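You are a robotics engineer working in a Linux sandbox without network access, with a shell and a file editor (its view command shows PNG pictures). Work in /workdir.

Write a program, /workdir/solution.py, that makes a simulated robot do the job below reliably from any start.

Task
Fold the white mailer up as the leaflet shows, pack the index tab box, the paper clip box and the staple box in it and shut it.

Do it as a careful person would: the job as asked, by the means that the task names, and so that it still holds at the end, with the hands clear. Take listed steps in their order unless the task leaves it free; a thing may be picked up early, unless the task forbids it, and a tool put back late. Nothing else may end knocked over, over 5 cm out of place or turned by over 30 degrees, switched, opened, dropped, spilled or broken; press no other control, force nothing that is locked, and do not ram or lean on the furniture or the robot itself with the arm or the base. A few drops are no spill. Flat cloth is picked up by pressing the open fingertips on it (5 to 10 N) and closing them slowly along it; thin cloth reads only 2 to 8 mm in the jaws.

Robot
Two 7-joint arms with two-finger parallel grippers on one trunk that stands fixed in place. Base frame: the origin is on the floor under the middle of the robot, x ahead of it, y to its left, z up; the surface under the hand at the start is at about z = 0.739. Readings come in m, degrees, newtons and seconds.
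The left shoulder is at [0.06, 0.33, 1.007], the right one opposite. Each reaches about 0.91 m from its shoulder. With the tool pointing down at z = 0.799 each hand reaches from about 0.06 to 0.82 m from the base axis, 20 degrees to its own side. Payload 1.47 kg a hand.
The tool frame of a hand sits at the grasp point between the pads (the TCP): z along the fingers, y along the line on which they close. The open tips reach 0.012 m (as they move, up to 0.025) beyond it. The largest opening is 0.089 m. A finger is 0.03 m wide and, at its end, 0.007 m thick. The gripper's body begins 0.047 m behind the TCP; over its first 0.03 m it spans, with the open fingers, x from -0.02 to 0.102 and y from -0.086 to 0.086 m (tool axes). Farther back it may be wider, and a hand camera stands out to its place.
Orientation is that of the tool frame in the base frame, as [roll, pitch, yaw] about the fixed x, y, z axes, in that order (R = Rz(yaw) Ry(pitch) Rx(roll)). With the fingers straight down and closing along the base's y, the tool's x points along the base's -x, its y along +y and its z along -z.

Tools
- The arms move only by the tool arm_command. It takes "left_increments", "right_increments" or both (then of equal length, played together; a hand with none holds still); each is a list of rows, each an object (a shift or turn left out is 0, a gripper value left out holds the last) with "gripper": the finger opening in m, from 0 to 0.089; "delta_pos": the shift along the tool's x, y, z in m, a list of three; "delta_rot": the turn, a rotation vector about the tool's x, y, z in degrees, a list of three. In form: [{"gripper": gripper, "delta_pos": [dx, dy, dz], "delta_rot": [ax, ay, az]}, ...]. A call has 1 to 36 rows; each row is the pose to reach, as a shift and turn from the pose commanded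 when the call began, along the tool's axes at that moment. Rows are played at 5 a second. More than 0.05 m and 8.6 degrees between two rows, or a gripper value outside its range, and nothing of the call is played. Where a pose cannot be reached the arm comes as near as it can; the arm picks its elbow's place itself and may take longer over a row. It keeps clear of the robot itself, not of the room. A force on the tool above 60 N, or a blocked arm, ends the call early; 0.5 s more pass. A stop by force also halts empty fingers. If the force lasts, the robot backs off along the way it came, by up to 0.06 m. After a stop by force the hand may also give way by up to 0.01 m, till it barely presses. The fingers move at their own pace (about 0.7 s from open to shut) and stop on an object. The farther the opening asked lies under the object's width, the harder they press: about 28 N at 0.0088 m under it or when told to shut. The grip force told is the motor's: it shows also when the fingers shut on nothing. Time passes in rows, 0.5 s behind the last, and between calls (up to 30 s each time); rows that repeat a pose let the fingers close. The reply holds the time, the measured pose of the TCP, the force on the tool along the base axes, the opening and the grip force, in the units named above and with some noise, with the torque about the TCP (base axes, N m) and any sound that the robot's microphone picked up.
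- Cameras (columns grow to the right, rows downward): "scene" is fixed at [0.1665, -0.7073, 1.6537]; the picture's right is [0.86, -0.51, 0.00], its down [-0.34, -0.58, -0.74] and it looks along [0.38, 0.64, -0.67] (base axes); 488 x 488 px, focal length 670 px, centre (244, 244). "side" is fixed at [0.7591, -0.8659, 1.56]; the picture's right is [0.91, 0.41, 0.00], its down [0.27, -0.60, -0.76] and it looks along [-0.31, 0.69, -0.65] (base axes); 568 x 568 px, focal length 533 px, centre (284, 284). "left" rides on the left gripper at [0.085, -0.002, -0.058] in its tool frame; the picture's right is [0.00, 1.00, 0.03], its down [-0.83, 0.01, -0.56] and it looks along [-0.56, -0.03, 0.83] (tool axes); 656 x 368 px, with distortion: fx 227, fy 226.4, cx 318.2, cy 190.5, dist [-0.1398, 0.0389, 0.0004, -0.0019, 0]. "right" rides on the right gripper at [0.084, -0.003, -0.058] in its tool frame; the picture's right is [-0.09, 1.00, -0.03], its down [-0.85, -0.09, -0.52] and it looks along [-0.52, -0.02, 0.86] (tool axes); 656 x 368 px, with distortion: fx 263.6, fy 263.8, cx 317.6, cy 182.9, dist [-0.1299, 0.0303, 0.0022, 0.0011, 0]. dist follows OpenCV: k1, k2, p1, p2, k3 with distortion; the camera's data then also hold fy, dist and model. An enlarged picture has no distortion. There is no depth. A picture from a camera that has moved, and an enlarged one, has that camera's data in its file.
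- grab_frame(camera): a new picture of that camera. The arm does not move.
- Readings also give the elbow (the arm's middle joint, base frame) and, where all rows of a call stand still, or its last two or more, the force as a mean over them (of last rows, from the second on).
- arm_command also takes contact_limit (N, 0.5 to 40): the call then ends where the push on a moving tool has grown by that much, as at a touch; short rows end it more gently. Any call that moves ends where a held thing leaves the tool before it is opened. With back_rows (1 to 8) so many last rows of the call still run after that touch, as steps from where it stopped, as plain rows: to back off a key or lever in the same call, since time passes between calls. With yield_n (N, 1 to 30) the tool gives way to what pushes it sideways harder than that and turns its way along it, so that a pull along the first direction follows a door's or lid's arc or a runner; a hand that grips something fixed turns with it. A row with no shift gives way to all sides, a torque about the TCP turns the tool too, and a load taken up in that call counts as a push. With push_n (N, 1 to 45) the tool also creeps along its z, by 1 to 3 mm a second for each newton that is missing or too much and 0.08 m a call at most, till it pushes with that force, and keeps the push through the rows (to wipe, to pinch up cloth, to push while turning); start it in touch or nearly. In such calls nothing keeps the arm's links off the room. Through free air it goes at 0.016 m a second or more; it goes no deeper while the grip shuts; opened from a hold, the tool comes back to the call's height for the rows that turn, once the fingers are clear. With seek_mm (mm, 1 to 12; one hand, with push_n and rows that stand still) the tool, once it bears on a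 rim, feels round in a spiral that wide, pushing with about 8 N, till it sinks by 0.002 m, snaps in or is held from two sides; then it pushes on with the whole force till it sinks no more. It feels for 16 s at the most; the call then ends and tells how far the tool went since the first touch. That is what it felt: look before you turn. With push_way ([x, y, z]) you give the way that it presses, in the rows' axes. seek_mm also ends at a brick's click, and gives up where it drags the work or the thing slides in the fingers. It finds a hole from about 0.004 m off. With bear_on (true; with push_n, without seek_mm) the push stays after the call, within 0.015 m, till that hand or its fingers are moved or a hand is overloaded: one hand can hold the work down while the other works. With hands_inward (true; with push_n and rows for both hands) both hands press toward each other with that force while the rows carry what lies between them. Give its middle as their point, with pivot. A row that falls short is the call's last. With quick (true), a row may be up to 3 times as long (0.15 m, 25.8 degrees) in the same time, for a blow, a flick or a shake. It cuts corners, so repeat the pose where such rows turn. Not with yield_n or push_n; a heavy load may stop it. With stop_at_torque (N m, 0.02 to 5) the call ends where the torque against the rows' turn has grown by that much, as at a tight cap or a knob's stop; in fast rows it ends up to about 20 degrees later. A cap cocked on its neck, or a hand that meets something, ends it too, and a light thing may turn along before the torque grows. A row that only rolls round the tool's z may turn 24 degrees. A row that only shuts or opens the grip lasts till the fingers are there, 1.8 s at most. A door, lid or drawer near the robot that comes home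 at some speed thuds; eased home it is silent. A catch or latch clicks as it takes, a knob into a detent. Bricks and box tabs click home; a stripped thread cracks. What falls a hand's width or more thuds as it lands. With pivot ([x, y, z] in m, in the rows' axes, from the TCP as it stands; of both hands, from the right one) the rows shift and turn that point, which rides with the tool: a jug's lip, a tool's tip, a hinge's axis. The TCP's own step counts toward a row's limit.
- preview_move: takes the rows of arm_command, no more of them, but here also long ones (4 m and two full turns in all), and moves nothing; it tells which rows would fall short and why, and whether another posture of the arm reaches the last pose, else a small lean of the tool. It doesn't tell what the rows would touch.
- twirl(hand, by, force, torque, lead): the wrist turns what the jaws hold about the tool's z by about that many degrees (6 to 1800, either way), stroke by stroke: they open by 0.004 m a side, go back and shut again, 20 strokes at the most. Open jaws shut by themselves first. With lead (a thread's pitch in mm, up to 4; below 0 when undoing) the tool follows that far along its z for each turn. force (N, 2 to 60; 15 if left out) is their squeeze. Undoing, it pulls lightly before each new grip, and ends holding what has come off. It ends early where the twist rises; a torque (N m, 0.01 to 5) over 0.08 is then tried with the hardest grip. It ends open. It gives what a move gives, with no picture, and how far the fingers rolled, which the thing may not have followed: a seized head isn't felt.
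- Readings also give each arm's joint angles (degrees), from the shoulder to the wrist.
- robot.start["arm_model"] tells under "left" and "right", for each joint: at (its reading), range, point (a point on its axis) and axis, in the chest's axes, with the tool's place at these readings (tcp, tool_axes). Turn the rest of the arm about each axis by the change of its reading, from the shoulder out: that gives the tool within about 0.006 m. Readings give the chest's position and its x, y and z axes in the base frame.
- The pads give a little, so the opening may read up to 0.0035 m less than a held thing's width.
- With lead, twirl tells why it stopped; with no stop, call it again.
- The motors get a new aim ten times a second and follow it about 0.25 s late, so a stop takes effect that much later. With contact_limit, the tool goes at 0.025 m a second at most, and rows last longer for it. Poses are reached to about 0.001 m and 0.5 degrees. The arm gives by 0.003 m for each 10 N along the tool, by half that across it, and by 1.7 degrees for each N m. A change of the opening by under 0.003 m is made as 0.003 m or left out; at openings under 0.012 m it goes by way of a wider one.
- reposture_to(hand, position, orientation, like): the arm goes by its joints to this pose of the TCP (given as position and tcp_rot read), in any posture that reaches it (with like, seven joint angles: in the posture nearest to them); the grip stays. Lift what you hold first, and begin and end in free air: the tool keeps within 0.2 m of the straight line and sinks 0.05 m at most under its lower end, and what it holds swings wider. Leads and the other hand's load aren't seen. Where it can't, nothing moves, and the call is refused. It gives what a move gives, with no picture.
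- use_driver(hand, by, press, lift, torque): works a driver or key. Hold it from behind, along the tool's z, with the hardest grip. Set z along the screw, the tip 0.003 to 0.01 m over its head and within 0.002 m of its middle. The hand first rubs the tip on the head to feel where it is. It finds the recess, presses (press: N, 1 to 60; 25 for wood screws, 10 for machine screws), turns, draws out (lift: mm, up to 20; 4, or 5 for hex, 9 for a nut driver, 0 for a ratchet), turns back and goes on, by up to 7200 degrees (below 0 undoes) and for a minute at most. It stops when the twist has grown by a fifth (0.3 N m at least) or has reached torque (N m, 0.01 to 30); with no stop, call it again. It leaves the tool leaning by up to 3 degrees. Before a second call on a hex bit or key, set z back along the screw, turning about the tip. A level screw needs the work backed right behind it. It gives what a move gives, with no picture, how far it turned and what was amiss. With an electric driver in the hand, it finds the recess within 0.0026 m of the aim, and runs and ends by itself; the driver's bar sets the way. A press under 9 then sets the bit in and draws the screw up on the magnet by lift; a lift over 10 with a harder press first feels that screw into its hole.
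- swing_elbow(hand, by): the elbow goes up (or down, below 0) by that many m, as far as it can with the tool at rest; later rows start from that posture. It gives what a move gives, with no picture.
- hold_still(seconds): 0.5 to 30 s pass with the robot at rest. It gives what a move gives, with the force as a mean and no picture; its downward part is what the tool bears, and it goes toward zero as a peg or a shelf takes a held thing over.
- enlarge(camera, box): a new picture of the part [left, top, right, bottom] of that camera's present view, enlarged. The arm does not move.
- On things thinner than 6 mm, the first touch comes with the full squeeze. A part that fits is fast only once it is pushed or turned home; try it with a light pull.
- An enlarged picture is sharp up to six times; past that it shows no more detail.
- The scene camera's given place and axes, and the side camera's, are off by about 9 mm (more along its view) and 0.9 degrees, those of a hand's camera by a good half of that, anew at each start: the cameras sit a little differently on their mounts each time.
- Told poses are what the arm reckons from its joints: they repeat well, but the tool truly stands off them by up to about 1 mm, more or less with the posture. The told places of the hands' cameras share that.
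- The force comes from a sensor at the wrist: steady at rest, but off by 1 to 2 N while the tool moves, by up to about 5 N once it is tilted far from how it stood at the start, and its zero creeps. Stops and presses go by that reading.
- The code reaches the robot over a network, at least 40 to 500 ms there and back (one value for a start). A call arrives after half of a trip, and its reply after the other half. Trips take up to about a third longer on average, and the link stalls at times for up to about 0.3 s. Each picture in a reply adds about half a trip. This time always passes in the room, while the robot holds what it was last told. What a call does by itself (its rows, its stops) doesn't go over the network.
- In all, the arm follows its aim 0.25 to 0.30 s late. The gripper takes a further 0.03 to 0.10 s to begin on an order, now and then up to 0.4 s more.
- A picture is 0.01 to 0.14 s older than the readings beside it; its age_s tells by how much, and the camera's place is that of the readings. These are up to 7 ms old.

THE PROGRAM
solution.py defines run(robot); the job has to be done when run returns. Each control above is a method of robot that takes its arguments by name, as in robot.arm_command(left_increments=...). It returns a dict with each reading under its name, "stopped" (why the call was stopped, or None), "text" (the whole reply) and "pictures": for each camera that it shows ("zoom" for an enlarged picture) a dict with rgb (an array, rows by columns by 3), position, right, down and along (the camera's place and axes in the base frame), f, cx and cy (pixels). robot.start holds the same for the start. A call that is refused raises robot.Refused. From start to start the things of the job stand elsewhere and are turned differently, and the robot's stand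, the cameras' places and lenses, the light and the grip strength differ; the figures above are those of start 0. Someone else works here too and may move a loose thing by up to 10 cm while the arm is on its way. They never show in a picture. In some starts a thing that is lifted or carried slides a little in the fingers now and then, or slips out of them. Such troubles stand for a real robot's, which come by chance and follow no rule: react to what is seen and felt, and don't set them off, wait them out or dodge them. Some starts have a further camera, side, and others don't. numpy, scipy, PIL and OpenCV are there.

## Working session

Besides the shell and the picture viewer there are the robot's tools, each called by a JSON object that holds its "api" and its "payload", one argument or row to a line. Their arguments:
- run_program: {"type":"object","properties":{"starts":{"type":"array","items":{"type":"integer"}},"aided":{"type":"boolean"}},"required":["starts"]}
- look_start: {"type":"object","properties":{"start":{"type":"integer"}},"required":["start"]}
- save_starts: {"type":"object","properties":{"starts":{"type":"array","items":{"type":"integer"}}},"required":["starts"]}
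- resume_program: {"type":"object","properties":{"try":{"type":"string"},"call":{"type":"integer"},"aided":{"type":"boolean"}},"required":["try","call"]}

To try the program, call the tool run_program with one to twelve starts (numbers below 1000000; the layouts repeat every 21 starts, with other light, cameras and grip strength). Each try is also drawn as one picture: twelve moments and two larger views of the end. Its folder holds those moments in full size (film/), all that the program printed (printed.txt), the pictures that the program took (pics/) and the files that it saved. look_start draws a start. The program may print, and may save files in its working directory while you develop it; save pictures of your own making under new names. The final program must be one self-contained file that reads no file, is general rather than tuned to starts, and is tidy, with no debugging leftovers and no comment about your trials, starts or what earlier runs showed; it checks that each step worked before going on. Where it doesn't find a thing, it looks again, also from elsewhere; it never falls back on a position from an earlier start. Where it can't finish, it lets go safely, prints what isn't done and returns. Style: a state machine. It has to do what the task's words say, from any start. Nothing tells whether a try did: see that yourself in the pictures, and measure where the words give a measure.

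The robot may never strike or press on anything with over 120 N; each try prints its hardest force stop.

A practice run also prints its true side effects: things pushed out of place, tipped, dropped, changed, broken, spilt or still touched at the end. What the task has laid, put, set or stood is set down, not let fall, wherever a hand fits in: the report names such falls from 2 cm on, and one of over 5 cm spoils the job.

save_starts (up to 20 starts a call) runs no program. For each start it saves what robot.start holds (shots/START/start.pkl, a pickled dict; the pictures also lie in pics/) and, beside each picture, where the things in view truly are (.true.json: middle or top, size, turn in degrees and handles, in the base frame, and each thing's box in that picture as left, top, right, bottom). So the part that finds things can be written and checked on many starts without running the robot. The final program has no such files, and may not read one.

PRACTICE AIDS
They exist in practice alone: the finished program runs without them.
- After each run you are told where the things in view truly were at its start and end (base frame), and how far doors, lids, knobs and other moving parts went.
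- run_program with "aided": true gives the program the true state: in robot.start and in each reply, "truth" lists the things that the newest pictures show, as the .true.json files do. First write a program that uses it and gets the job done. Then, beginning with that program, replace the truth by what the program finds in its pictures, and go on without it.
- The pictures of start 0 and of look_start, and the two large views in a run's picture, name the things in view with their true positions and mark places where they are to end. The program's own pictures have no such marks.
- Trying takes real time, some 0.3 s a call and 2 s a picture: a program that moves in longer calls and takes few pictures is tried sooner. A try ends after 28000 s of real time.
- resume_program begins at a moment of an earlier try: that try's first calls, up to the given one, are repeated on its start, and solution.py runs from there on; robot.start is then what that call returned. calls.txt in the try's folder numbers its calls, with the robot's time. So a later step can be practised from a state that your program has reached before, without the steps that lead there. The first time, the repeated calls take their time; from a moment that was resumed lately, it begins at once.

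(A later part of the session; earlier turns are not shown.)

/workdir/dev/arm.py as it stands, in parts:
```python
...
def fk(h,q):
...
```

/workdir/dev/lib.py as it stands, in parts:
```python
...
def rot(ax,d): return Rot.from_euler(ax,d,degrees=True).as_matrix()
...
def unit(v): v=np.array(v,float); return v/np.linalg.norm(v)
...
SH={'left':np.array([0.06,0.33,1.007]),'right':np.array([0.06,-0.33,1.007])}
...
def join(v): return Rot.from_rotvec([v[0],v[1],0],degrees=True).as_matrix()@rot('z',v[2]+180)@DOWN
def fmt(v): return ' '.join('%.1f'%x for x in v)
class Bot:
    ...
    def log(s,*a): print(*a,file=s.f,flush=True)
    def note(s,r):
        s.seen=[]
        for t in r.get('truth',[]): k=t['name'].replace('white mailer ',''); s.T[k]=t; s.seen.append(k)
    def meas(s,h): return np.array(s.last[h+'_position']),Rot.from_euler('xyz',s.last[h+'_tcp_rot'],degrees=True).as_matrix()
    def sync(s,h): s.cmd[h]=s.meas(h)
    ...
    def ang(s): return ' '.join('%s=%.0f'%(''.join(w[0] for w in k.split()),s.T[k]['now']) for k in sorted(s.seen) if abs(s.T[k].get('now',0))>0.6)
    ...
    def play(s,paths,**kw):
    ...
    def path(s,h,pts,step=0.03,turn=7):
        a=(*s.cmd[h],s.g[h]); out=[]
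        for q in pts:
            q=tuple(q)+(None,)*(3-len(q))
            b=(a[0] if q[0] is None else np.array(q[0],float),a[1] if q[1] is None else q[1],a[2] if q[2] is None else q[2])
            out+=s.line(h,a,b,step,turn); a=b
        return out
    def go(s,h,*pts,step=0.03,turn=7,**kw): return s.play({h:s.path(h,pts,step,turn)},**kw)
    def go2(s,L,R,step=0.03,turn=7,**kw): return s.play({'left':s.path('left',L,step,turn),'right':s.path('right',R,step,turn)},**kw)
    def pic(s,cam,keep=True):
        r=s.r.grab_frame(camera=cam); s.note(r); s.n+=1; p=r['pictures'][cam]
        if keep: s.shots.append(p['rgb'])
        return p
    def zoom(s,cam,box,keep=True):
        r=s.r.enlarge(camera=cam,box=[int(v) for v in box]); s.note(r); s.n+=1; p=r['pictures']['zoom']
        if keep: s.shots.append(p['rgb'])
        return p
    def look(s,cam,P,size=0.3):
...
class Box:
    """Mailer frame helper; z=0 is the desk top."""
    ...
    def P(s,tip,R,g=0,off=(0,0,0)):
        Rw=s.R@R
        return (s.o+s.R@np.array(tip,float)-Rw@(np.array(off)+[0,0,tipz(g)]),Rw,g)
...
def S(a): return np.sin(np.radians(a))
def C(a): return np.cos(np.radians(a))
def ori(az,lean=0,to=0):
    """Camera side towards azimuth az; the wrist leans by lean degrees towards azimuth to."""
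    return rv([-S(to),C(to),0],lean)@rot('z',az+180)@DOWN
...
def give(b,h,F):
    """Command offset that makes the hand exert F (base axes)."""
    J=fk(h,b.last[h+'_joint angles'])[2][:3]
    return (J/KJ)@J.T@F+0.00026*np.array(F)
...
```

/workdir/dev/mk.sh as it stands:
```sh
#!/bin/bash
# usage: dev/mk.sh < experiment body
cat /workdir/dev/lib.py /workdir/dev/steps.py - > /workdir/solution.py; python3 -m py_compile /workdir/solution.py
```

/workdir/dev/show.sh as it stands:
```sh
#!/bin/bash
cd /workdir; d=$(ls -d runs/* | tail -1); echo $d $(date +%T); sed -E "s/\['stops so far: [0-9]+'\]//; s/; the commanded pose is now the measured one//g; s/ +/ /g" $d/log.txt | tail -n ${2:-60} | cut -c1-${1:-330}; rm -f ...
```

```bash
cd /workdir && cat dev/arm.py dev/geo.py && ls -la . dev runs shots shots/16 shots/16/pics && cat solution.py | tail -40
```

```text
import numpy as np, pickle
from scipy.spatial.transform import Rotation as Rot
AM=pickle.load(open('/workdir/shots/12/start.pkl','rb'))['arm_model']
def rodr(a,t):
    K=np.array([[0,-a[2],a[1]],[a[2],0,-a[0]],[-a[1],a[0],0]]); return np.eye(3)+np.sin(t)*K+(1-np.cos(t))*K@K
def fk(h,q):
    M=AM[h]; R=np.eye(3); t=np.array([0,0,1.007]); P=[];A=[]
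    for p,a,q0,qq in zip(M['point'],M['axis'],M['at'],q):
        p=np.array(p);a=np.array(a)/np.linalg.norm(a); P.append(R@p+t);A.append(R@a)
        r=rodr(a,np.radians(qq-q0)); t=t+R@(p-r@p); R=R@r
    p=R@np.array(M['tcp'])+t; Rt=R@np.array(M['tool_axes']).T
    P=np.array(P);A=np.array(A)
    return p,Rt,np.vstack([np.cross(A,p-P).T,A.T]),P
import numpy as np, cv2
def proj(c,P):
    d=np.asarray(P)-c['position']; z=d@c['along']; x=(d@c['right'])/z; y=(d@c['down'])/z
    if c.get('dist') is not None:
        k1,k2,p1,p2,k3=c['dist']; r=x*x+y*y; k=1+r*(k1+r*(k2+r*k3))
        x,y=x*k+2*p1*x*y+p2*(r+2*x*x),y*k+p1*(r+2*y*y)+2*p2*x*y
    return np.stack([c['cx']+c['f']*x,c['cy']+c.get('fy',c['f'])*y],-1)
def rect(c,o,ex,ey,xr,yr,res):
    X,Y=np.meshgrid(np.arange(xr[0],xr[1],res),np.arange(yr[1],yr[0],-res))
    uv=(proj(c,np.array(o)+X[...,None]*np.array(ex)+Y[...,None]*np.array(ey))-0.5).astype(np.float32)
    return cv2.remap(c['rgb'],uv[...,0],uv[...,1],cv2.INTER_CUBIC)
def grid(im,xr,yr,res,step=0.01,lab=2):
    im=im.copy(); o=im.copy()
    for i in range(int(np.ceil(xr[0]/step)),int(xr[1]/step)+1):
        u=int(round((i*step-xr[0])/res)); cv2.line(o,(u,0),(u,im.shape[0]),(255,0,0) if i%5==0 else (0,0,255),1)
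    for i in range(int(np.ceil(yr[0]/step)),int(yr[1]/step)+1):
        v=int(round((yr[1]-i*step)/res)); cv2.line(o,(0,v),(im.shape[1],v),(255,0,0) if i%5==0 else (0,0,255),1)
    im=cv2.addWeighted(im,0.75,o,0.25,0)
    for i in range(int(np.ceil(xr[0]/step)),int(xr[1]/step)+1):
        if i%lab==0: cv2.putText(im,str(int(round(i*step*1000))),(int((i*step-xr[0])/res)-8,12),0,0.35,(255,255,0),1)
    for i in range(int(np.ceil(yr[0]/step)),int(yr[1]/step)+1):
        if i%lab==0: cv2.putText(im,str(int(round(i*step*1000))),(0,int((yr[1]-i*step)/res)+4),0,0.35,(255,255,0),1)
    return im
.:
total 56
drwxr-xr-x  8 agent agent  4096 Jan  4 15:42 .
drwxr-xr-x 22 root  root   4096 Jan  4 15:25 ..
drwxr-xr-x  2 agent agent  4096 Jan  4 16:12 __pycache__
drwxr-xr-x  3 agent agent  4096 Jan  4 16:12 dev
drwxr-xr-x  2 agent agent  4096 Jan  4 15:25 pics
drwxr-xr-x 14 agent agent  4096 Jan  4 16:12 runs
drwxr-xr-x 22 agent agent  4096 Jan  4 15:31 shots
-rw-r--r--  1 agent agent 12367 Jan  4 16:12 solution.py
drwxr-xr-x  3 agent agent  4096 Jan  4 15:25 start0

dev:
total 44
drwxr-xr-x 3 agent agent 4096 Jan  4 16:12 .
drwxr-xr-x 8 agent agent 4096 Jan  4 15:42 ..
drwxr-xr-x 2 agent agent 4096 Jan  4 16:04 __pycache__
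-rw-r--r-- 1 agent agent  697 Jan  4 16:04 arm.py
-rw-r--r-- 1 agent agent 1484 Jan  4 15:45 geo.py
-rw-r--r-- 1 agent agent 7740 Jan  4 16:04 lib.py
-rwxr-xr-x 1 agent agent  164 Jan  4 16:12 mk.sh
-rwxr-xr-x 1 agent agent  284 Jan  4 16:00 show.sh
-rw-r--r-- 1 agent agent 4424 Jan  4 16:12 steps.py

runs:
total 56
drwxr-xr-x 14 agent agent 4096 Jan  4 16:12 .
drwxr-xr-x  8 agent agent 4096 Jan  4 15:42 ..
drwxr-xr-x  4 agent agent 4096 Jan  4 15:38 002_start1
drwxr-xr-x  4 agent agent 4096 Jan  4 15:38 003_start1
drwxr-xr-x  4 agent agent 4096 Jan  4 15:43 004_start12
drwxr-xr-x  4 agent agent 4096 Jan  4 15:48 005_start12
drwxr-xr-x  4 agent agent 4096 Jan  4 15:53 006_start12
drwxr-xr-x  4 agent agent 4096 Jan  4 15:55 007_start12
drwxr-xr-x  4 agent agent 4096 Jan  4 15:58 008_start12
drwxr-xr-x  4 agent agent 4096 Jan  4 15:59 009_start12
drwxr-xr-x  4 agent agent 4096 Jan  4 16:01 010_start12
drwxr-xr-x  4 agent agent 4096 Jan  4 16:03 011_start12
drwxr-xr-x  4 agent agent 4096 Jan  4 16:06 012_start12
drwxr-xr-x  4 agent agent 4096 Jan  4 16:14 013_start16

shots:
total 88
drwxr-xr-x 22 agent agent 4096 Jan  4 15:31 .
drwxr-xr-x  8 agent agent 4096 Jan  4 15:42 ..
drwxr-xr-x  3 agent agent 4096 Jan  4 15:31 0
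drwxr-xr-x  3 agent agent 4096 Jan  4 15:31 1
drwxr-xr-x  3 agent agent 4096 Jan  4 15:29 10
drwxr-xr-x  3 agent agent 4096 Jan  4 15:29 11
drwxr-xr-x  3 agent agent 4096 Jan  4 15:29 12
drwxr-xr-x  3 agent agent 4096 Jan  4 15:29 13
drwxr-xr-x  3 agent agent 4096 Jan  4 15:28 14
drwxr-xr-x  3 agent agent 4096 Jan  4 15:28 15
drwxr-xr-x  3 agent agent 4096 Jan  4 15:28 16
drwxr-xr-x  3 agent agent 4096 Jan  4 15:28 17
drwxr-xr-x  3 agent agent 4096 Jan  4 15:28 18
drwxr-xr-x  3 agent agent 4096 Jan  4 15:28 19
drwxr-xr-x  3 agent agent 4096 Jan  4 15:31 2
drwxr-xr-x  3 agent agent 4096 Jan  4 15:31 3
drwxr-xr-x  3 agent agent 4096 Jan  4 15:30 4
drwxr-xr-x  3 agent agent 4096 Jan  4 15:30 5
drwxr-xr-x  3 agent agent 4096 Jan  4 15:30 6
drwxr-xr-x  3 agent agent 4096 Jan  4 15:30 7
drwxr-xr-x  3 agent agent 4096 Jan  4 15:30 8
drwxr-xr-x  3 agent agent 4096 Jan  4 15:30 9

shots/16:
total 3076
drwxr-xr-x  3 agent agent    4096 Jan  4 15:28 .
drwxr-xr-x 22 agent agent    4096 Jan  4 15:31 ..
drwxr-xr-x  2 agent agent    4096 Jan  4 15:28 pics
-rw-r--r--  1 agent agent 3135990 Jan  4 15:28 start.pkl

shots/16/pics:
total 1416
drwxr-xr-x 2 agent agent   4096 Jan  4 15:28 .
drwxr-xr-x 3 agent agent   4096 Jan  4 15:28 ..
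-rw-r--r-- 1 agent agent    277 Jan  1  1970 000_left.json
-rw-r--r-- 1 agent agent 314363 Jan  1  1970 000_left.png
-rw-r--r-- 1 agent agent   3356 Jan  1  1970 000_left.true.json
-rw-r--r-- 1 agent agent    273 Jan  1  1970 000_right.json
-rw-r--r-- 1 agent agent 265033 Jan  1  1970 000_right.png
-rw-r--r-- 1 agent agent   3396 Jan  1  1970 000_right.true.json
-rw-r--r-- 1 agent agent    196 Jan  1  1970 000_scene.json
-rw-r--r-- 1 agent agent 335035 Jan  1  1970 000_scene.png
-rw-r--r-- 1 agent agent   3398 Jan  1  1970 000_scene.true.json
-rw-r--r-- 1 agent agent    199 Jan  1  1970 000_side.json
-rw-r--r-- 1 agent agent 490415 Jan  1  1970 000_side.png
-rw-r--r-- 1 agent agent   3340 Jan  1  1970 000_side.true.json
    def Q(a,n):
        r=d*C(a)+UP*S(a); t=UP*C(a)-d*S(a); F=m.R@(-r*n+t*min(3,a*0.25)); p=P(hinge+r*(L-0.00017*n))
        return (p[0]+give(b,h,F),p[1],g)
    b.play({h:[Q(0,0),Q(0,N/3),Q(0,N*2/3),Q(0,N)]})
    b.play({h:[Q(a,N) for a in(2,5,9,14,20,27,34,top)]})
    b.go(h,Q(top-4,N/2),Q(top-14,N/4),P(hinge+(L+0.01)*(d*C(20)+UP*S(20))))
def back_wall(b,m,top=130):
    RH=ori(-45-90,42,-45)
    b.go2([m.P([0.09,-0.035,0.1],RH)],[m.P([-0.1,0.24,0.12],ori(180),0.06)])
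    press(b,m,'left',(0.07,-0.03),RH)
    pry(b,m,'right',(-0.01,0.2233),(0,1),0.0595,180,N=11)
    b.look('scene',m.o+m.R@[0,0.1,0.05],0.5)
    g=0.06; d=np.array([0,1,0.]); pts=[]
    P=lambda lean,y,z: edge_pose(m,ori(180,lean,90),d,g)([-0.01,y,z])
    b.go('right',P(30,0.29,0.006),P(30,0.274,0.005),step=0.01)
    for a in range(4,top+1,7):
        r=np.interp(a,[0,40,130],[0.219,0.208,0.203]); pts.append(P(np.interp(a,[0,60,130],[30,20,20]),0.054+r*C(a),0.002+r*S(a)))
    b.go('right',*pts[:5]); b.go('right',*pts[5:12]); b.go('right',*pts[12:])
    b.look('scene',m.o+m.R@[0,0.05,0.05],0.5)
    b.go('right',*pts[:7:-1],P(20,0.054+0.26*C(55),0.26*S(55)),m.P([-0.2,0.15,0.27],ori(180),g),step=0.04)
def front_wall(b,m,top=138):
    release(b,'left')
    RH=ori(-90,42,0); x=-0.055; g=0.06
    b.go2([m.P([0.02,0.015,0.04],RH)],[m.P([-0.2,0,0.2],ori(180),g),m.P([x,-0.1,0.08],ori(180),g)])
    press(b,m,'left',(0.02,0.02),RH)
    pry(b,m,'right',(x,-0.054),(0,-1),0.065,180)
    d=np.array([0,-1,0.]); g=0.04
    P=lambda lean,y,z: edge_pose(m,ori(180,lean,-90),d,g)([x,y,z])
    pts=[P(10,-0.054-r*C(a),0.002+r*S(a)) for a in np.linspace(5,top,13) for r in [np.interp(a,[0,70],[0.059,0.055])]]
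    b.go('right',P(10,-0.127,0.004),P(10,-0.117,0.003),*pts)
    b.look('scene',m.o+m.R@[0,0.0,0.05],0.4)
    b.go('right',*pts[:4:-1],P(10,-0.1,0.075),m.P([-0.15,-0.1,0.15],ori(180),0))
    b.look('scene',m.o+m.R@[0,0.0,0.05],0.4); b.look('side',m.o+m.R@[0,0.0,0.05],0.4)
def ex(b):
    m=Box(b)
    jump(b,'right',(np.array([0.45,-0.3,1.0]),ori(0)))
    jump(b,'left',(np.array([0.5,0.15,0.95]),ori(0)))
    drag(b,m,'left')
    m=Box(b)
    back_wall(b,m); front_wall(b,m)
```

View /workdir/start0/pics/000_side.png

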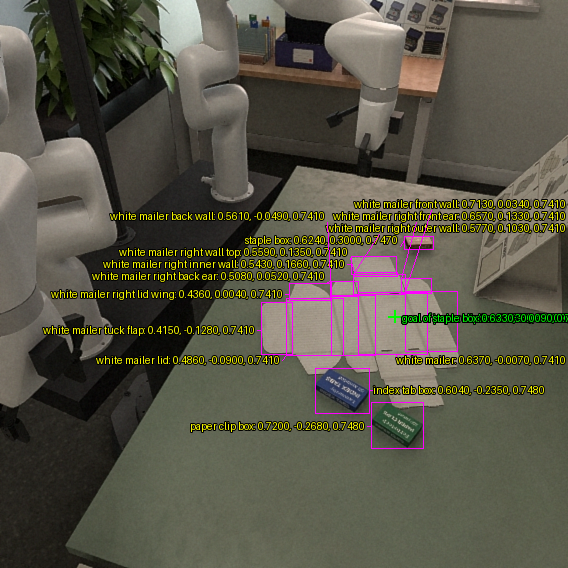

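View /workdir/shots/16/pics/000_side.png

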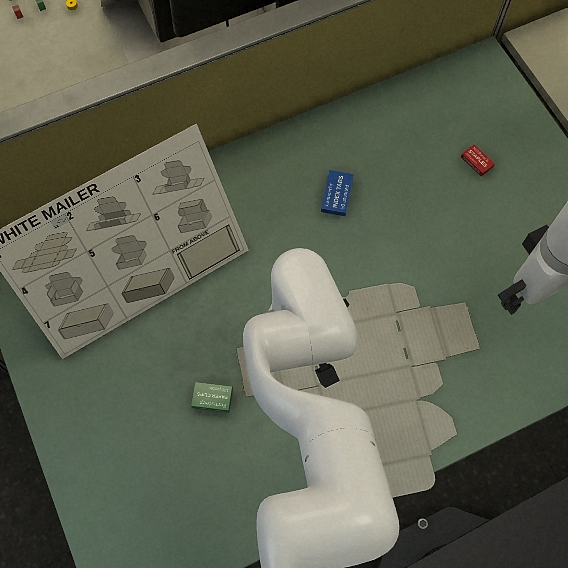

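```bash
cd /workdir && cat shots/16/pics/000_side.true.json && python3 - <<'E'
import json,glob
for s in range(20):
    T={}
    for f in glob.glob(f'shots/{s}/pics/*.true.json'):
        d=json.load(open(f))
        d=d if isinstance(d,list) else d.get('things',d)
        for t in d: T[t['name']]=t
    import os
    print(s, 'side' if os.path.exists(f'shots/{s}/pics/000_side.png') else '    ', ' | '.join('%s (%.2f,%.2f) %s'%(k[:5],T[k]['centre'][0],T[k]['centre'][1],T[k].get('yaw')) for k in ['white mailer','index tab box','paper clip box','staple box'] if k in T))
E
```

```text
{"time_s": 0.0, "things": [{"name": "white mailer", "centre": [0.547, 0.064, 0.747], "size": [0.186, 0.108, 0.003], "yaw": 75.0, "tilt": 0, "foot_top_z": [0.746, 0.749], "box": [313, 313, 413, 386]}, {"name": "index tab box", "centre": [0.861, -0.062, 0.754], "size": [0.093, 0.052, 0.017], "yaw": -39.0, "tilt": 0, "foot_top_z": [0.746, 0.762], "box": [321, 170, 354, 216]}, {"name": "white mailer inside", "top": [0.543, 0.065, 0.749], "size": [0.142, 0.081], "yaw": 75.0}, {"name": "paper clip box", "centre": [0.587, 0.354, 0.754], "size": [0.071, 0.047, 0.017], "yaw": 56.0, "tilt": 0, "foot_top_z": [0.746, 0.763], "box": [191, 382, 233, 413]}, {"name": "staple box", "centre": [0.793, -0.363, 0.754], "size": [0.063, 0.036, 0.016], "yaw": -168.0, "tilt": 0, "foot_top_z": [0.746, 0.762], "box": [461, 144, 495, 177]}, {"name": "white mailer right outer wall", "centre": [0.58, 0.185, 0.747], "moves": "turns", "axis": [0.96, -0.26, 0.0], "pivot": [0.571, 0.154, 0.747], "now": -0.0, "shut_open": [90.0, 0.0], "box": [279, 365, 317, 390]}, {"name": "white mailer right wall top", "centre": [0.59, 0.22, 0.747], "moves": "turns", "axis": [0.96, -0.26, 0.0], "pivot": [0.589, 0.217, 0.747], "now": 0.0, "shut_open":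 [90.0, 0.0], "box": [275, 371, 281, 383]}, {"name": "white mailer right back ear", "centre": [0.495, 0.196, 0.747], "handles": [[0.503, 0.213, 0.747]], "moves": "turns", "axis": [0.96, -0.26, 0.0], "pivot": [0.486, 0.174, 0.747], "now": 0.0, "shut_open": [90.0, 0.0], "box": [299, 387, 321, 396]}, {"name": "white mailer right inner wall", "centre": [0.599, 0.254, 0.747], "handles": [[0.605, 0.277, 0.747]], "moves": "turns", "axis": [0.96, -0.26, 0.0], "pivot": [0.59, 0.223, 0.747], "now": 0.0, "shut_open": [90.0, 0.0], "box": [236, 347, 277, 397]}, {"name": "white mailer right front ear", "centre": [0.659, 0.151, 0.747], "handles": [[0.66, 0.17, 0.747]], "moves": "turns", "axis": [0.96, -0.26, 0.0], "pivot": [0.655, 0.127, 0.747], "now": -0.0, "shut_open": [90.0, 0.0]}, {"name": "white mailer right lid wing", "centre": [0.409, 0.211, 0.747], "handles": [[0.406, 0.237, 0.747]], "moves": "turns", "axis": [0.96, -0.26, 0.0], "pivot": [0.405, 0.188, 0.747], "now": 0.0, "shut_open": [90.0, 0.0]}, {"name": "white mailer back wall", "centre": [0.463, 0.087, 0.747], "moves": "turns", "axis": [0.26, 0.96, 0.0], "pivot": [0.495, 0.078, 0.747], "now": -0.0, "shut_open": [90.0, 0.0], "box": [318, 366, 421, 410]}, {"name": "white mailer front wall", "centre": [0.63, 0.041, 0.747], "moves": "turns", "axis": [-0.26, -0.96, 0.0], "pivot": [0.599, 0.05, 0.747], "now": 0.0, "shut_open": [90.0, 0.0], "box": [342, 284, 396, 322]}, {"name": "white mailer left inner wall", "centre": [0.495, -0.126, 0.747], "handles": [[0.488, -0.15, 0.747]], "moves": "turns", "axis": [-0.96, 0.26, 0.0], "pivot": [0.503, -0.095, 0.747], "now": 0.0, "shut_open": [90.0, 0.0], "box": [434, 303, 480, 357]}, {"name": "white mailer lid", "centre": [0.381, 0.109, 0.747], "moves": "turns", "axis": [0.26, 0.96, 0.0], "pivot":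 [0.432, 0.095, 0.747], "now": -0.0, "shut_open": [90.0, 0.0], "box": [363, 400, 432, 465]}, {"name": "white mailer left wall top", "centre": [0.504, -0.092, 0.747], "moves": "turns", "axis": [-0.96, 0.26, 0.0], "pivot": [0.505, -0.089, 0.747], "now": 0.0, "shut_open": [90.0, 0.0], "box": [431, 307, 449, 357]}]}0 side white (0.64,-0.01) 119.0 | index (0.60,-0.23) 167.0 | paper (0.72,-0.27) 164.0 | stapl (0.62,0.30) 29.0
1 side white (0.58,-0.09) 62.0 | index (0.61,-0.35) 115.0 | paper (0.73,-0.20) -155.0 | stapl (0.75,0.30) 57.0
2 side white (0.68,0.02) 116.0 | index (0.77,-0.28) -175.0 | paper (0.65,0.34) 121.0 | stapl (0.62,-0.22) -146.0
3 side white (0.61,-0.02) 111.0 | index (0.65,-0.34) -50.0 | paper (0.50,0.32) -104.0 | stapl (0.57,-0.25) 93.0
4 side white (0.60,-0.06) 32.0 | index (0.86,-0.11) 180.0 | paper (0.65,0.35) -43.0 | stapl (0.56,-0.27) 118.0
5 side white (0.54,-0.05) -68.0 | index (0.89,-0.34) 169.0 | paper (0.52,0.33) -17.0 | stapl (0.41,-0.26) -91.0
6 side white (0.65,-0.03) 45.0 | index (0.67,0.38) 28.0 | paper (0.61,-0.30) 93.0 | stapl (0.75,-0.18) 16.0
7 side white (0.49,-0.10) 2.0 | index (0.63,-0.32) -8.0 | paper (0.85,-0.17) -2.0 | stapl (0.71,0.24) -103.0
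8 side white (0.55,-0.18) 82.0 | index (0.64,0.09) -111.0 | paper (0.68,-0.47) -133.0 | stapl (0.59,-0.49) 149.0
9 side white (0.58,-0.14) 47.0 | index (0.78,-0.35) -36.0 | paper (0.81,-0.19) 1.0 | stapl (0.69,0.26) 69.0
10 side white (0.52,0.04) 1.0 | index (0.80,-0.24) -95.0 | paper (0.62,0.34) 101.0 | stapl (0.66,-0.11) 19.0
11 side white (0.62,0.21) 63.0 | index (0.81,0.16) 106.0 | paper (0.52,-0.15) -44.0 | stapl (0.76,0.01) -167.0
12 side white (0.51,0.04) -90.0 | index (0.88,-0.28) -166.0 | paper (0.65,-0.21) 108.0 | stapl (0.39,0.30) -135.0
13 side white (0.62,-0.02) 144.0 | index (0.56,0.35) -103.0 | paper (0.71,-0.21) -171.0 | stapl (0.61,-0.34) -94.0
14 side white (0.56,0.15) 135.0 | index (0.69,-0.14) -158.0 | paper (0.81,-0.00) 24.0 | stapl (0.71,0.35) -49.0
15 side white (0.52,0.03) -107.0 | index (0.41,0.29) -8.0 | paper (0.67,-0.23) -91.0 | stapl (0.52,-0.32) 157.0
16 side white (0.55,0.06) 75.0 | index (0.86,-0.06) -39.0 | paper (0.59,0.35) 56.0 | stapl (0.79,-0.36) -168.0
17 side white (0.50,-0.10) 166.0 | index (0.69,-0.35) -90.0 | paper (0.58,0.34) -55.0 | stapl (0.80,-0.14) 131.0
18 side white (0.52,0.18) -171.0 | index (0.87,0.10) -167.0 | paper (0.60,0.48) 138.0 | stapl (0.60,-0.19) 119.0
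19 side white (0.52,-0.09) -105.0 | index (0.60,-0.43) -107.0 | paper (0.85,-0.23) 19.0 | stapl (0.56,0.21) 7.0
```

```bash
cd /workdir
cat > dev/steps.py <<'E'
import sys; sys.path.insert(0,'/workdir/dev')
from arm import fk
HAND={1:'left',-1:'right'}
UP=np.array([0,0,1.])
def mir(s,R): return R if s>0 else np.diag([-1,1,1.])@R@np.diag([1,-1,1.])
def wrap(a): return (a+180)%360-180
def ik(h,p,R):
    sg=1 if h=='right' else -1
    d=p-0.25*R[:,2]-SH[h]; a=np.degrees(np.arctan2(d[1],d[0])); best=None
    for q7 in(0,120,-120):
        q=np.array([sg*a,15,0,110,0,60,q7],float)
        for i in range(80):
            p1,R1,J,_=fk(h,q); e=np.r_[p-p1,Rot.from_matrix(R@R1.T).as_rotvec()]
            J=J.copy(); J[:,2]=0
            dq=J.T@np.linalg.solve(J@J.T+1e-4*np.eye(6),e); q+=np.degrees(dq)*min(1,0.3/max(abs(dq).max(),1e-9))
            if np.linalg.norm(e)<1e-4: break
        q[6]=(q[6]+180)%360-180
        c=np.linalg.norm(e)*1e4+abs(q[4])
        if best is None or c<best[0]: best=(c,q)
    return best[1]
def jump(b,h,pose):
    q=ik(h,pose[0],pose[1])
    r=b.r.reposture_to(hand=h,position=[float(v) for v in pose[0]],orientation=Rot.from_matrix(pose[1]).as_euler('xyz',degrees=True).tolist(),like=q.tolist())
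    b.last=r; b.note(r); b.n+=1; b.sync(h); b.log('#%d t=%.1f jump'%(b.n,r['time']),h,fmt((b.meas(h)[0]-pose[0])*1000),np.round(r[h+'_joint angles']),r['stopped'] or '')
def fly(b,**paths):
    b.play({h:b.path(h,p,0.045,8) for h,p in paths.items()})
    for h in paths: b.sync(h)
def press(b,m,h,xy,R,N=30,g=0):
    w=b.cmd[h][1].T@unit(give(b,h,[0,0,-1]))
    b.go(h,m.P([*xy,0.006],R,g),m.P([*xy,0.005],R,g),step=0.012)
    b.play({h:[(*b.cmd[h],g)]*6},push_n=N,push_way=w.tolist(),bear_on=True)
def release(b,h,up=0.03):
    p=b.cmd[h][0]+give(b,h,b.F(h))
    b.go(h,(p,),(p+[0,0,up],)); b.sync(h)
def cage(b,m,goal):
    yaw=np.degrees(np.arctan2(m.R[1,0],m.R[0,0])); turn=wrap(goal[2]-yaw)
    if turn>150: turn-=360
    opts=[]
    for sx in(1,-1):
        for sy in(1,-1):
            dev=wrap(yaw+np.degrees(np.arctan2(sy*0.066,sx*0.152))-90)
            if abs(dev)<72: t=np.clip(dev+turn,-72,72)-dev; opts.append((abs(turn-t)+0.01*max(abs(dev),abs(dev+t)),sx,sy,t))
    _,sx,sy,t=min(opts)
    o0=m.o.copy(); o1=np.array([goal[0],goal[1],m.o[2]]); spec={}
    for h,k in(('left',1),('right',-1)):
        c=np.array([k*sx,k*sy,0.]); d=(o0+o1)/2+rot('z',yaw+t/2)@(c*[0.15,0.065,0])-SH[h]
        q=round((np.degrees(np.arctan2(d[1],d[0]))-yaw-t/2)/90); half=np.array([0.0055,0.0155,0] if q%2 else [0.0155,0.0055,0])
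        spec[h]=(c*(np.array([0.143,0.057,0])+half),c*0.01,ori(q*90))
    fly(b,**{h:[m.P(p+e+UP*0.1,R),m.P(p+e+UP*0.02,R)] for h,(p,e,R) in spec.items()})
    pts={h:[m.P(p+e+UP*0.004,R),m.P(p+e,R),m.P(p,R)] for h,(p,e,R) in spec.items()}
    n=int(max(abs(t)/5,np.linalg.norm(o1-o0)/0.015))+1
    for u in np.arange(1,n+1)/n:
        m.o=o0+(o1-o0)*u; m.R=rot('z',yaw+t*u)
        for h,(p,e,R) in spec.items(): pts[h].append(m.P(p,R))
    b.go2(pts['left'],pts['right'])
    fly(b,**{h:[m.P(p+e/2+UP*0.003,R),m.P(p+e+UP*0.08,R)] for h,(p,e,R) in spec.items()})
    b.log(b.T['white mailer']['centre'],b.T['white mailer']['yaw'],'wanted',yaw+t)
    return abs(turn-t)<3
def edge_pose(m,R,d,g):
    """Poses of the outer finger's pad edge; d points from the hinge to the free edge."""
    off=(0,g/2*np.sign(R[:,1]@d),0)
    return lambda p: m.P(p,R,g,off)
class Stroke:
    def __init__(s,b,m,h,hinge,d,L,az,N,depth,g=0.06,lean=5):
        s.__dict__.update(locals()); s.hinge=np.array([*hinge,0.]); s.d=np.array([*d,0.])
        s.P=edge_pose(m,ori(az,lean,np.degrees(np.arctan2(d[1],d[0]))),s.d,g)
    def hover(s,z=0.02): return s.P(s.hinge+s.d*(s.L+0.007)+UP*z)
    def Q(s,a,n=None):
        if n is None: n=s.N*np.interp(a,[0,20,50],[1,1,0.3])
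        r=s.d*C(a)+UP*S(a); t=UP*C(a)-s.d*S(a); k=np.interp(a,[30,65],[0,s.depth])
        F=s.m.R@(-s.d*n if a<90 else t*n)
        p=s.P(s.hinge+r*s.L-(UP if a<90 else r)*k+s.m.R.T@F*0.00017-UP*0.0005)
        return (p[0]+give(s.b,s.h,F),p[1],s.g)
    def catch(s):
        s.b.go(s.h,s.hover(0.008),s.hover(0.002),s.hover(-0.0005),s.Q(0,0),s.Q(0,s.N/2),s.Q(0))
    def arc(s,*A): s.b.go(s.h,*[s.Q(a) for a in A])
def back_wall(b,m,top=135):
    RH=ori(-90,50,-10)
    k=Stroke(b,m,'right',(0.0,0.054),(0,1),0.229,0,6,0.018)
    fly(b,left=[m.P([0.08,-0.028,0.03],RH)],right=[k.hover(0.08),k.hover()])
    press(b,m,'left',(0.08,-0.028),RH)
    k.catch(); k.arc(1,2.5,5,8,12,16,21,26); k.arc(*range(32,90,7)); k.arc(*np.linspace(95,top,7))
    b.look('scene',m.o+m.R@[0,0.0,0.08],0.5)
    k.arc(*range(top-8,70,-8))
    fly(b,right=[k.P([0,0.054+0.235*C(60),0.235*S(60)]),k.P([0,0.17,0.26])])
def front_wall(b,m,top=138):
    release(b,'left')
    RH=ori(-90,45,0)
    k=Stroke(b,m,'right',(-0.045,-0.054),(0,-1),0.065,180,12,0.010)
    fly(b,left=[m.P([0.02,0.022,0.03],RH)],right=[m.P([-0.1,0,0.27],ori(-90),0.06),k.hover(0.12),k.hover()])
    press(b,m,'left',(0.02,0.022),RH)
    k.catch(); k.arc(2,5,9,14,20,27); k.arc(*np.linspace(35,top,12))
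    b.look('scene',m.o+m.R@[0,0.0,0.05],0.4)
    k.arc(120,100,80,60)
    return k
E
dev/mk.sh <<'E'
def ex(b):
    m=Box(b)
    jump(b,'right',(np.array([0.45,-0.25,0.95]),ori(0)))
    jump(b,'left',(np.array([0.45,0.25,0.95]),ori(0)))
    while not cage(b,m,(0.54,0,90)): m=Box(b)
    m=Box(b)
    back_wall(b,m); m=Box(b); k=front_wall(b,m)
    for i in range(2):
        k.arc(80,100,120,130,138); k.arc(120,100,80,60)
    k.arc(80,100,120,130,138); b.r.hold_still(seconds=6); b.n+=1; k.arc(120,100,80,60)
    fly(b,right=[k.hover(0.12)])
    b.look('scene',m.o+m.R@[0,0.0,0.05],0.4); b.look('side',m.o+m.R@[0,0.0,0.05],0.4)
E
```

```text
(no output)
```

{"api": "run_program", "payload": {
  "starts": [16],
  "aided": true
}}

```text
start 16: the program ran to its end; ended at 73 s after 34 calls; force stops 0; side effects: starter box is still touched; picture: runs/014_start16/film.png
truly, at the start (base frame, m): white mailer middle [0.547, 0.064, 0.747], turned 75.0 degrees; index tab box middle [0.861, -0.062, 0.754], turned -39.0 degrees; white mailer inside top [0.543, 0.065, 0.749], turned 75.0 degrees; paper clip box middle [0.587, 0.354, 0.754], turned 56.0 degrees; staple box middle [0.793, -0.363, 0.754], turned -168.0 degrees; white mailer right outer wall middle [0.58, 0.185, 0.747], turned to -0.0 degrees (shut 90.0, open 0.0); white mailer right wall top middle [0.59, 0.22, 0.747], turned to 0.0 degrees (shut 90.0, open 0.0); white mailer right back ear middle [0.495, 0.196, 0.747], turned to 0.0 degrees (shut 90.0, open 0.0); white mailer right inner wall middle [0.599, 0.254, 0.747], turned to 0.0 degrees (shut 90.0, open 0.0); white mailer right front ear middle [0.659, 0.151, 0.747], turned to -0.0 degrees (shut 90.0, open 0.0); white mailer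 right lid wing middle [0.409, 0.211, 0.747], turned to 0.0 degrees (shut 90.0, open 0.0); white mailer back wall middle [0.463, 0.087, 0.747], turned to -0.0 degrees (shut 90.0, open 0.0); white mailer front wall middle [0.63, 0.041, 0.747], turned to 0.0 degrees (shut 90.0, open 0.0); white mailer left inner wall middle [0.495, -0.126, 0.747], turned to 0.0 degrees (shut 90.0, open 0.0); white mailer lid middle [0.381, 0.109, 0.747], turned to -0.0 degrees (shut 90.0, open 0.0); white mailer left wall top middle [0.504, -0.092, 0.747], turned to 0.0 degrees (shut 90.0, open 0.0)
truly, at the end (base frame, m): white mailer middle [0.545, 0.056, 0.747], turned 76.0 degrees; index tab box middle [0.861, -0.062, 0.754], turned -39.0 degrees; white mailer inside top [0.541, 0.057, 0.749], turned 76.0 degrees; paper clip box middle [0.587, 0.354, 0.754], turned 56.0 degrees; staple box middle [0.793, -0.363, 0.754], turned -168.0 degrees; white mailer back wall middle [0.461, 0.078, 0.749], turned to 3.0 degrees (shut 90.0, open 0.0); white mailer right outer wall middle [0.576, 0.178, 0.747], turned to 0.0 degrees (shut 90.0, open 0.0); white mailer front wall middle [0.612, 0.039, 0.776], turned to 62.5 degrees (shut 90.0, open 0.0); white mailer right back ear middle [0.491, 0.188, 0.749], turned to 0.0 degrees (shut 90.0, open 0.0); white mailer right front ear middle [0.64, 0.149, 0.775], turned to -1.4 degrees (shut 90.0, open 0.0); white mailer right wall top middle [0.585, 0.213, 0.747], turned to 0.0 degrees (shut 90.0, open 0.0); white mailer left front ear middle [0.583, -0.071, 0.775], turned to -1.4 degrees (shut 90.0, open 0.0); white mailer lid middle [0.379, 0.099, 0.753], turned to -0.0 degrees (shut 90.0, open 0.0); white mailer right inner wall middle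 [0.594, 0.247, 0.747], turned to -0.0 degrees (shut 90.0, open 0.0); white mailer left back ear middle [0.434, -0.033, 0.749], turned to 0.0 degrees (shut 90.0, open 0.0); white mailer right lid wing middle [0.405, 0.202, 0.753], turned to 0.0 degrees (shut 90.0, open 0.0)
truly, parts that move: white mailer right outer wall turns from 90 (shut) to 0 (open) degrees: -0 at the start, -0 to 0.2 on the way, 0 at the end; white mailer right wall top turns from 90 (shut) to 0 (open) degrees: 0 at the start, 0 to 0 on the way, 0 at the end; white mailer right back ear turns from 90 (shut) to 0 (open) degrees: 0 at the start, 0 to 0.1 on the way, 0 at the end; white mailer right inner wall turns from 90 (shut) to 0 (open) degrees: 0 at the start, 0 to 0 on the way, -0 at the end; white mailer right front ear turns from 90 (shut) to 0 (open) degrees: -0 at the start, -5.1 to 0.3 on the way, -1.4 at the end; white mailer right lid wing turns from 90 (shut) to 0 (open) degrees: 0 at the start, 0 to 0.1 on the way, 0 at the end; white mailer back wall turns from 90 (shut) to 0 (open) degrees: -0 at the start, -0 to 15.4 on the way, 3 at the end; white mailer front wall turns from 90 (shut) to 0 (open) degrees: 0 at the start, 0 to 137.6 on the way, 62.5 at the end
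```

```bash
cd /workdir && dev/show.sh 200
```

```text
runs/014_start16 16:26:14
#1 t=4.0 jump right -0.4 -0.5 -0.2 [ 14. -13. -2. 133. -0. 59. 12.] 
#2 t=8.2 jump left 0.0 0.1 -0.1 [ 10. -12. 1. 133. 0. 59. 12.] 
#3 t=10.4 L(157.4 82.4 19.9) e(-0.2 -1.2 -0.1) F(0.2 0.1 -0.1) R(-157.6 -82.9 20.1) e(0.6 0.8 0.1) F(0.1 -0.1 0.3) | 
#4 t=12.7 L(148.8 73.1 2.7) e(-0.6 0.3 2.7) F(0.1 1.6 5.2) R(-148.7 -72.1 -0.0) e(-0.4 -0.2 -0.0) F(0.0 0.1 0.4) | 
#5 t=14.1 L(158.9 83.1 80.2) e(-0.6 0.5 0.2) F(0.1 0.0 0.1) R(-159.0 -81.9 80.0) e(-0.6 -0.5 -0.0) F(0.1 0.1 0.2) | 
[0.545, 0.056, 0.747] 76.0 wanted 90.0
#6 t=17.4 L(80.6 -28.4 30.2) e(0.5 0.4 0.2) F(0.4 0.3 0.0) R(0.2 260.7 22.6) e(-0.5 0.3 -0.0) F(0.2 0.1 0.1) o60.0 | 
#7 t=18.9 L(79.0 -28.5 7.9) e(0.3 -1.0 2.7) F(-1.1 0.8 4.9) | 
#8 t=20.8 L(79.4 -28.4 7.0) e(0.2 -0.4 1.7) F(-5.3 0.8 34.4) | 
#9 t=22.7 R(-0.8 251.3 2.6) e(-3.6 0.3 -0.0) F(-5.2 -0.3 0.2) o61.2 | 
#10 t=25.0 R(-1.1 226.5 102.7) e(-1.5 -0.6 -0.2) F(-2.1 -0.3 -0.3) o60.4 | bw=15 l=13 tf=5
#11 t=27.5 R(-0.9 30.3 214.6) e(-0.0 -0.9 1.5) F(0.1 0.2 0.2) o60.0 | bw=3
#12 t=30.4 R(-0.6 -126.2 151.2) e(0.0 -0.2 0.9) F(0.1 0.0 0.2) o60.0 | bw=3
 pic 0 bw=3
#14 t=33.6 R(-0.5 96.5 201.6) e(0.6 -0.3 0.7) F(0.1 0.1 0.2) o60.0 | bw=3
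#15 t=34.9 R(-0.4 140.5 262.6) e(-0.5 -0.3 -0.0) F(0.3 0.0 0.0) o60.0 | bw=3
#16 t=36.2 L(77.9 -26.3 35.0) e(-5.3 2.7 -20.7) F(0.1 0.1 -0.1) | bw=3
#17 t=42.3 L(20.1 21.2 30.9) e(0.9 -0.0 0.9) F(0.1 0.1 0.1) R(-44.4 -98.1 24.7) e(2.1 0.1 2.1) F(0.3 0.4 0.6) o60.0 | bw=3
#18 t=43.8 L(19.7 22.4 6.1) e(-0.4 -0.2 1.2) F(-1.3 0.9 3.1) | bw=3
#19 t=45.7 L(19.8 22.4 6.2) e(-0.7 0.1 1.1) F(-3.0 0.1 33.7) | bw=3
#20 t=47.7 R(-46.1 -86.3 2.4) e(6.1 -5.1 2.1) F(11.3 -2.1 0.4) o62.4 | bw=3
#21 t=49.6 R(-46.1 -79.2 30.7) e(4.9 -4.4 0.7) F(10.2 -2.0 0.3) o62.1 | bw=3 fw=26
#22 t=52.7 R(-45.3 16.0 40.7) e(2.9 -1.1 4.1) F(4.5 -1.1 6.7) o62.4 | bw=3 fw=138 lfe=-5 rfe=-5
 pic 1 bw=3 fw=138 lfe=-5 rfe=-5
#24 t=54.5 R(-45.6 -52.3 50.2) e(-1.3 -0.7 0.5) F(0.7 -1.6 3.1) o62.4 | bw=3 fw=79 lfe=-1 rfe=-1
#25 t=56.2 R(-44.9 21.2 37.7) e(-1.9 0.7 1.2) F(0.4 0.2 4.1) o61.5 | bw=3 fw=135 lfe=-1 rfe=-1
#26 t=57.7 R(-44.7 -52.5 50.3) e(-0.9 -0.0 0.9) F(1.6 0.5 3.6) o61.2 | bw=3 fw=60 lfe=-1 rfe=-1
#27 t=59.4 R(-43.9 21.1 38.0) e(-1.6 1.5 1.5) F(1.0 1.6 4.2) o61.5 | bw=3 fw=135 lfe=-2 rfe=-2
#28 t=60.9 R(-44.9 -52.5 50.3) e(-1.0 -0.1 0.8) F(1.7 0.8 3.8) o61.5 | bw=3 fw=60 lfe=-1 rfe=-1
#29 t=62.6 R(-43.7 20.8 38.3) e(-1.3 1.7 1.8) F(0.7 1.8 3.7) o61.5 | bw=3 fw=135 lfe=-1 rfe=-1
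#31 t=70.8 R(-44.9 -52.4 50.0) e(-1.0 -0.1 0.6) F(1.3 0.5 3.4) o61.2 | bw=3 fw=60 lfe=-1 rfe=-1
#32 t=72.0 R(-45.5 -95.0 121.1) e(-1.2 -0.1 -1.5) F(0.1 0.4 0.1) o60.0 | bw=3 fw=62 lfe=-1 rfe=-1
 pic 2 bw=3 fw=62 lfe=-1 rfe=-1
 pic 3 bw=3 fw=62 lfe=-1 rfe=-1
```

View /tmp/m.png

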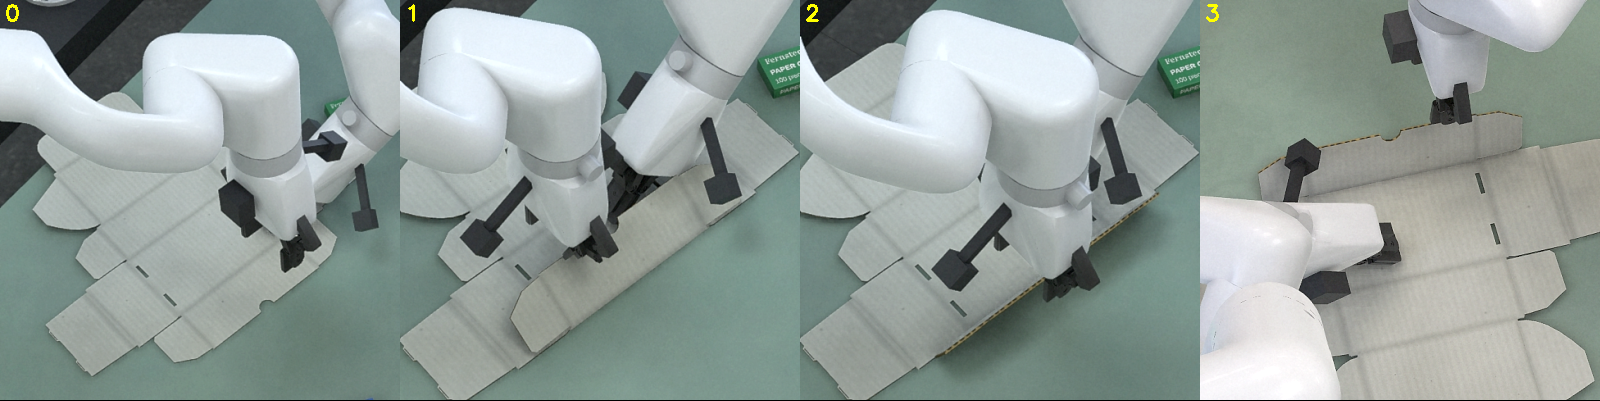

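```bash
cd /workdir && sed -n 22,28p runs/014_start16/calls.txt | cut -c1-100; dev/mk.sh <<'E'
def ex(b):
    b.pic('scene',False); m=Box(b); b.g['right']=0.06
    k=Stroke(b,m,'right',(-0.045,-0.054),(0,-1),0.065,180,12,0.010)
    z=lambda: (b.zoom('right',[150,120,490,311]),b.log(b.ang()))
    z(); k.arc(80,100,120,130,138); z(); k.arc(120,100); z(); k.arc(80); z();  k.arc(70); k.arc(60); z(); k.arc(55,50); z()
E
```

```text
22 52.7 s arm_command
23 52.9 s enlarge
24 54.5 s arm_command
25 56.2 s arm_command
26 57.7 s arm_command
27 59.4 s arm_command
28 60.9 s arm_command
```

{"api": "resume_program", "payload": {
  "try": "014_start16",
  "call": 24,
  "aided": true
}}

```text
start 16: the program ran to its end; ended at 63 s after 13 calls; force stops 0; side effects: starter box is still touched; starter box front is still touched; picture: runs/015_start16/film.png
truly, at the start (base frame, m): white mailer middle [0.547, 0.064, 0.747], turned 75.0 degrees; index tab box middle [0.861, -0.062, 0.754], turned -39.0 degrees; white mailer inside top [0.543, 0.065, 0.749], turned 75.0 degrees; paper clip box middle [0.587, 0.354, 0.754], turned 56.0 degrees; staple box middle [0.793, -0.363, 0.754], turned -168.0 degrees; white mailer right outer wall middle [0.58, 0.185, 0.747], turned to -0.0 degrees (shut 90.0, open 0.0); white mailer right wall top middle [0.59, 0.22, 0.747], turned to 0.0 degrees (shut 90.0, open 0.0); white mailer right back ear middle [0.495, 0.196, 0.747], turned to 0.0 degrees (shut 90.0, open 0.0); white mailer right inner wall middle [0.599, 0.254, 0.747], turned to 0.0 degrees (shut 90.0, open 0.0); white mailer right front ear middle [0.659, 0.151, 0.747], turned to -0.0 degrees (shut 90.0, open 0.0); white mailer right lid wing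 middle [0.409, 0.211, 0.747], turned to 0.0 degrees (shut 90.0, open 0.0); white mailer back wall middle [0.463, 0.087, 0.747], turned to -0.0 degrees (shut 90.0, open 0.0); white mailer front wall middle [0.63, 0.041, 0.747], turned to 0.0 degrees (shut 90.0, open 0.0); white mailer left inner wall middle [0.495, -0.126, 0.747], turned to 0.0 degrees (shut 90.0, open 0.0); white mailer lid middle [0.381, 0.109, 0.747], turned to -0.0 degrees (shut 90.0, open 0.0); white mailer left wall top middle [0.504, -0.092, 0.747], turned to 0.0 degrees (shut 90.0, open 0.0)
truly, at the end (base frame, m): white mailer middle [0.545, 0.056, 0.747], turned 76.0 degrees; index tab box middle [0.861, -0.062, 0.754], turned -39.0 degrees; white mailer inside top [0.541, 0.057, 0.749], turned 76.0 degrees; paper clip box middle [0.587, 0.354, 0.754], turned 56.0 degrees; staple box middle [0.793, -0.363, 0.754], turned -168.0 degrees; white mailer front wall middle [0.621, 0.037, 0.768], turned to 39.7 degrees (shut 90.0, open 0.0); white mailer back wall middle [0.461, 0.078, 0.749], turned to 3.0 degrees (shut 90.0, open 0.0); white mailer left front ear middle [0.592, -0.073, 0.767], turned to -1.4 degrees (shut 90.0, open 0.0); white mailer right outer wall middle [0.576, 0.178, 0.747], turned to 0.0 degrees (shut 90.0, open 0.0); white mailer right back ear middle [0.491, 0.188, 0.749], turned to 0.0 degrees (shut 90.0, open 0.0); white mailer left outer wall middle [0.514, -0.066, 0.747], turned to 0.0 degrees (shut 90.0, open 0.0); white mailer right front ear middle [0.649, 0.147, 0.767], turned to -1.4 degrees (shut 90.0, open 0.0); white mailer right wall top middle [0.585, 0.213, 0.747], turned to 0.0 degrees (shut 90.0, open 0.0); white mailer left wall top middle [0.505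, -0.101, 0.747], turned to 0.0 degrees (shut 90.0, open 0.0); white mailer lid middle [0.379, 0.099, 0.753], turned to 0.0 degrees (shut 90.0, open 0.0); white mailer right inner wall middle [0.594, 0.247, 0.747], turned to -0.0 degrees (shut 90.0, open 0.0)
truly, parts that move: white mailer right outer wall turns from 90 (shut) to 0 (open) degrees: -0 at the start, -0 to 0.2 on the way, 0 at the end; white mailer right wall top turns from 90 (shut) to 0 (open) degrees: 0 at the start, 0 to 0 on the way, 0 at the end; white mailer right back ear turns from 90 (shut) to 0 (open) degrees: 0 at the start, 0 to 0.1 on the way, 0 at the end; white mailer right inner wall turns from 90 (shut) to 0 (open) degrees: 0 at the start, 0 to 0 on the way, -0 at the end; white mailer right front ear turns from 90 (shut) to 0 (open) degrees: -0 at the start, -5.1 to 0.3 on the way, -1.4 at the end; white mailer right lid wing turns from 90 (shut) to 0 (open) degrees: 0 at the start, 0 to 0.1 on the way, 0 at the end; white mailer back wall turns from 90 (shut) to 0 (open) degrees: -0 at the start, -0 to 15.4 on the way, 3 at the end; white mailer front wall turns from 90 (shut) to 0 (open) degrees: 0 at the start, 0 to 137.6 on the way, 39.7 at the end
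```

```bash
cd /workdir && dev/show.sh 200
```

```text
runs/015_start16 16:30:33
bw=3 fw=79 lfe=-1 rfe=-1
#3 t=56.7 R(-43.7 19.6 37.4) e(-0.1 1.4 0.9) F(0.7 0.3 4.0) o61.5 | bw=3 fw=135 lfe=-1 rfe=-1
bw=3 fw=135 lfe=-1 rfe=-1
#5 t=58.0 R(-43.8 -10.7 55.2) e(-0.3 1.0 -0.3) F(0.0 0.0 3.3) o61.5 | bw=3 fw=103 lfe=-1 rfe=-1
bw=3 fw=103 lfe=-1 rfe=-1
#7 t=59.1 R(-44.0 -32.0 56.2) e(-0.1 0.5 0.4) F(0.4 -0.4 3.5) o61.5 | bw=3 fw=84 lfe=-1 rfe=-1
bw=3 fw=83 lfe=-1 rfe=-1
#9 t=60.3 R(-44.0 -44.1 54.2) e(0.9 0.2 1.3) F(1.5 -0.4 4.5) o61.5 | bw=3 fw=69 lfe=-1 rfe=-1
#10 t=61.3 R(-44.2 -52.8 47.0) e(-0.6 0.4 -2.2) F(-0.6 0.2 0.4) o60.0 | bw=3 fw=49 lfe=-1 rfe=-1
bw=3 fw=49 lfe=-1 rfe=-1
#12 t=62.7 R(-43.7 -62.7 43.9) e(0.1 0.7 -1.7) F(-0.9 0.4 0.4) o60.0 | bw=3 fw=40 lfe=-1 rfe=-1
bw=3 fw=40 lfe=-1 rfe=-1
```

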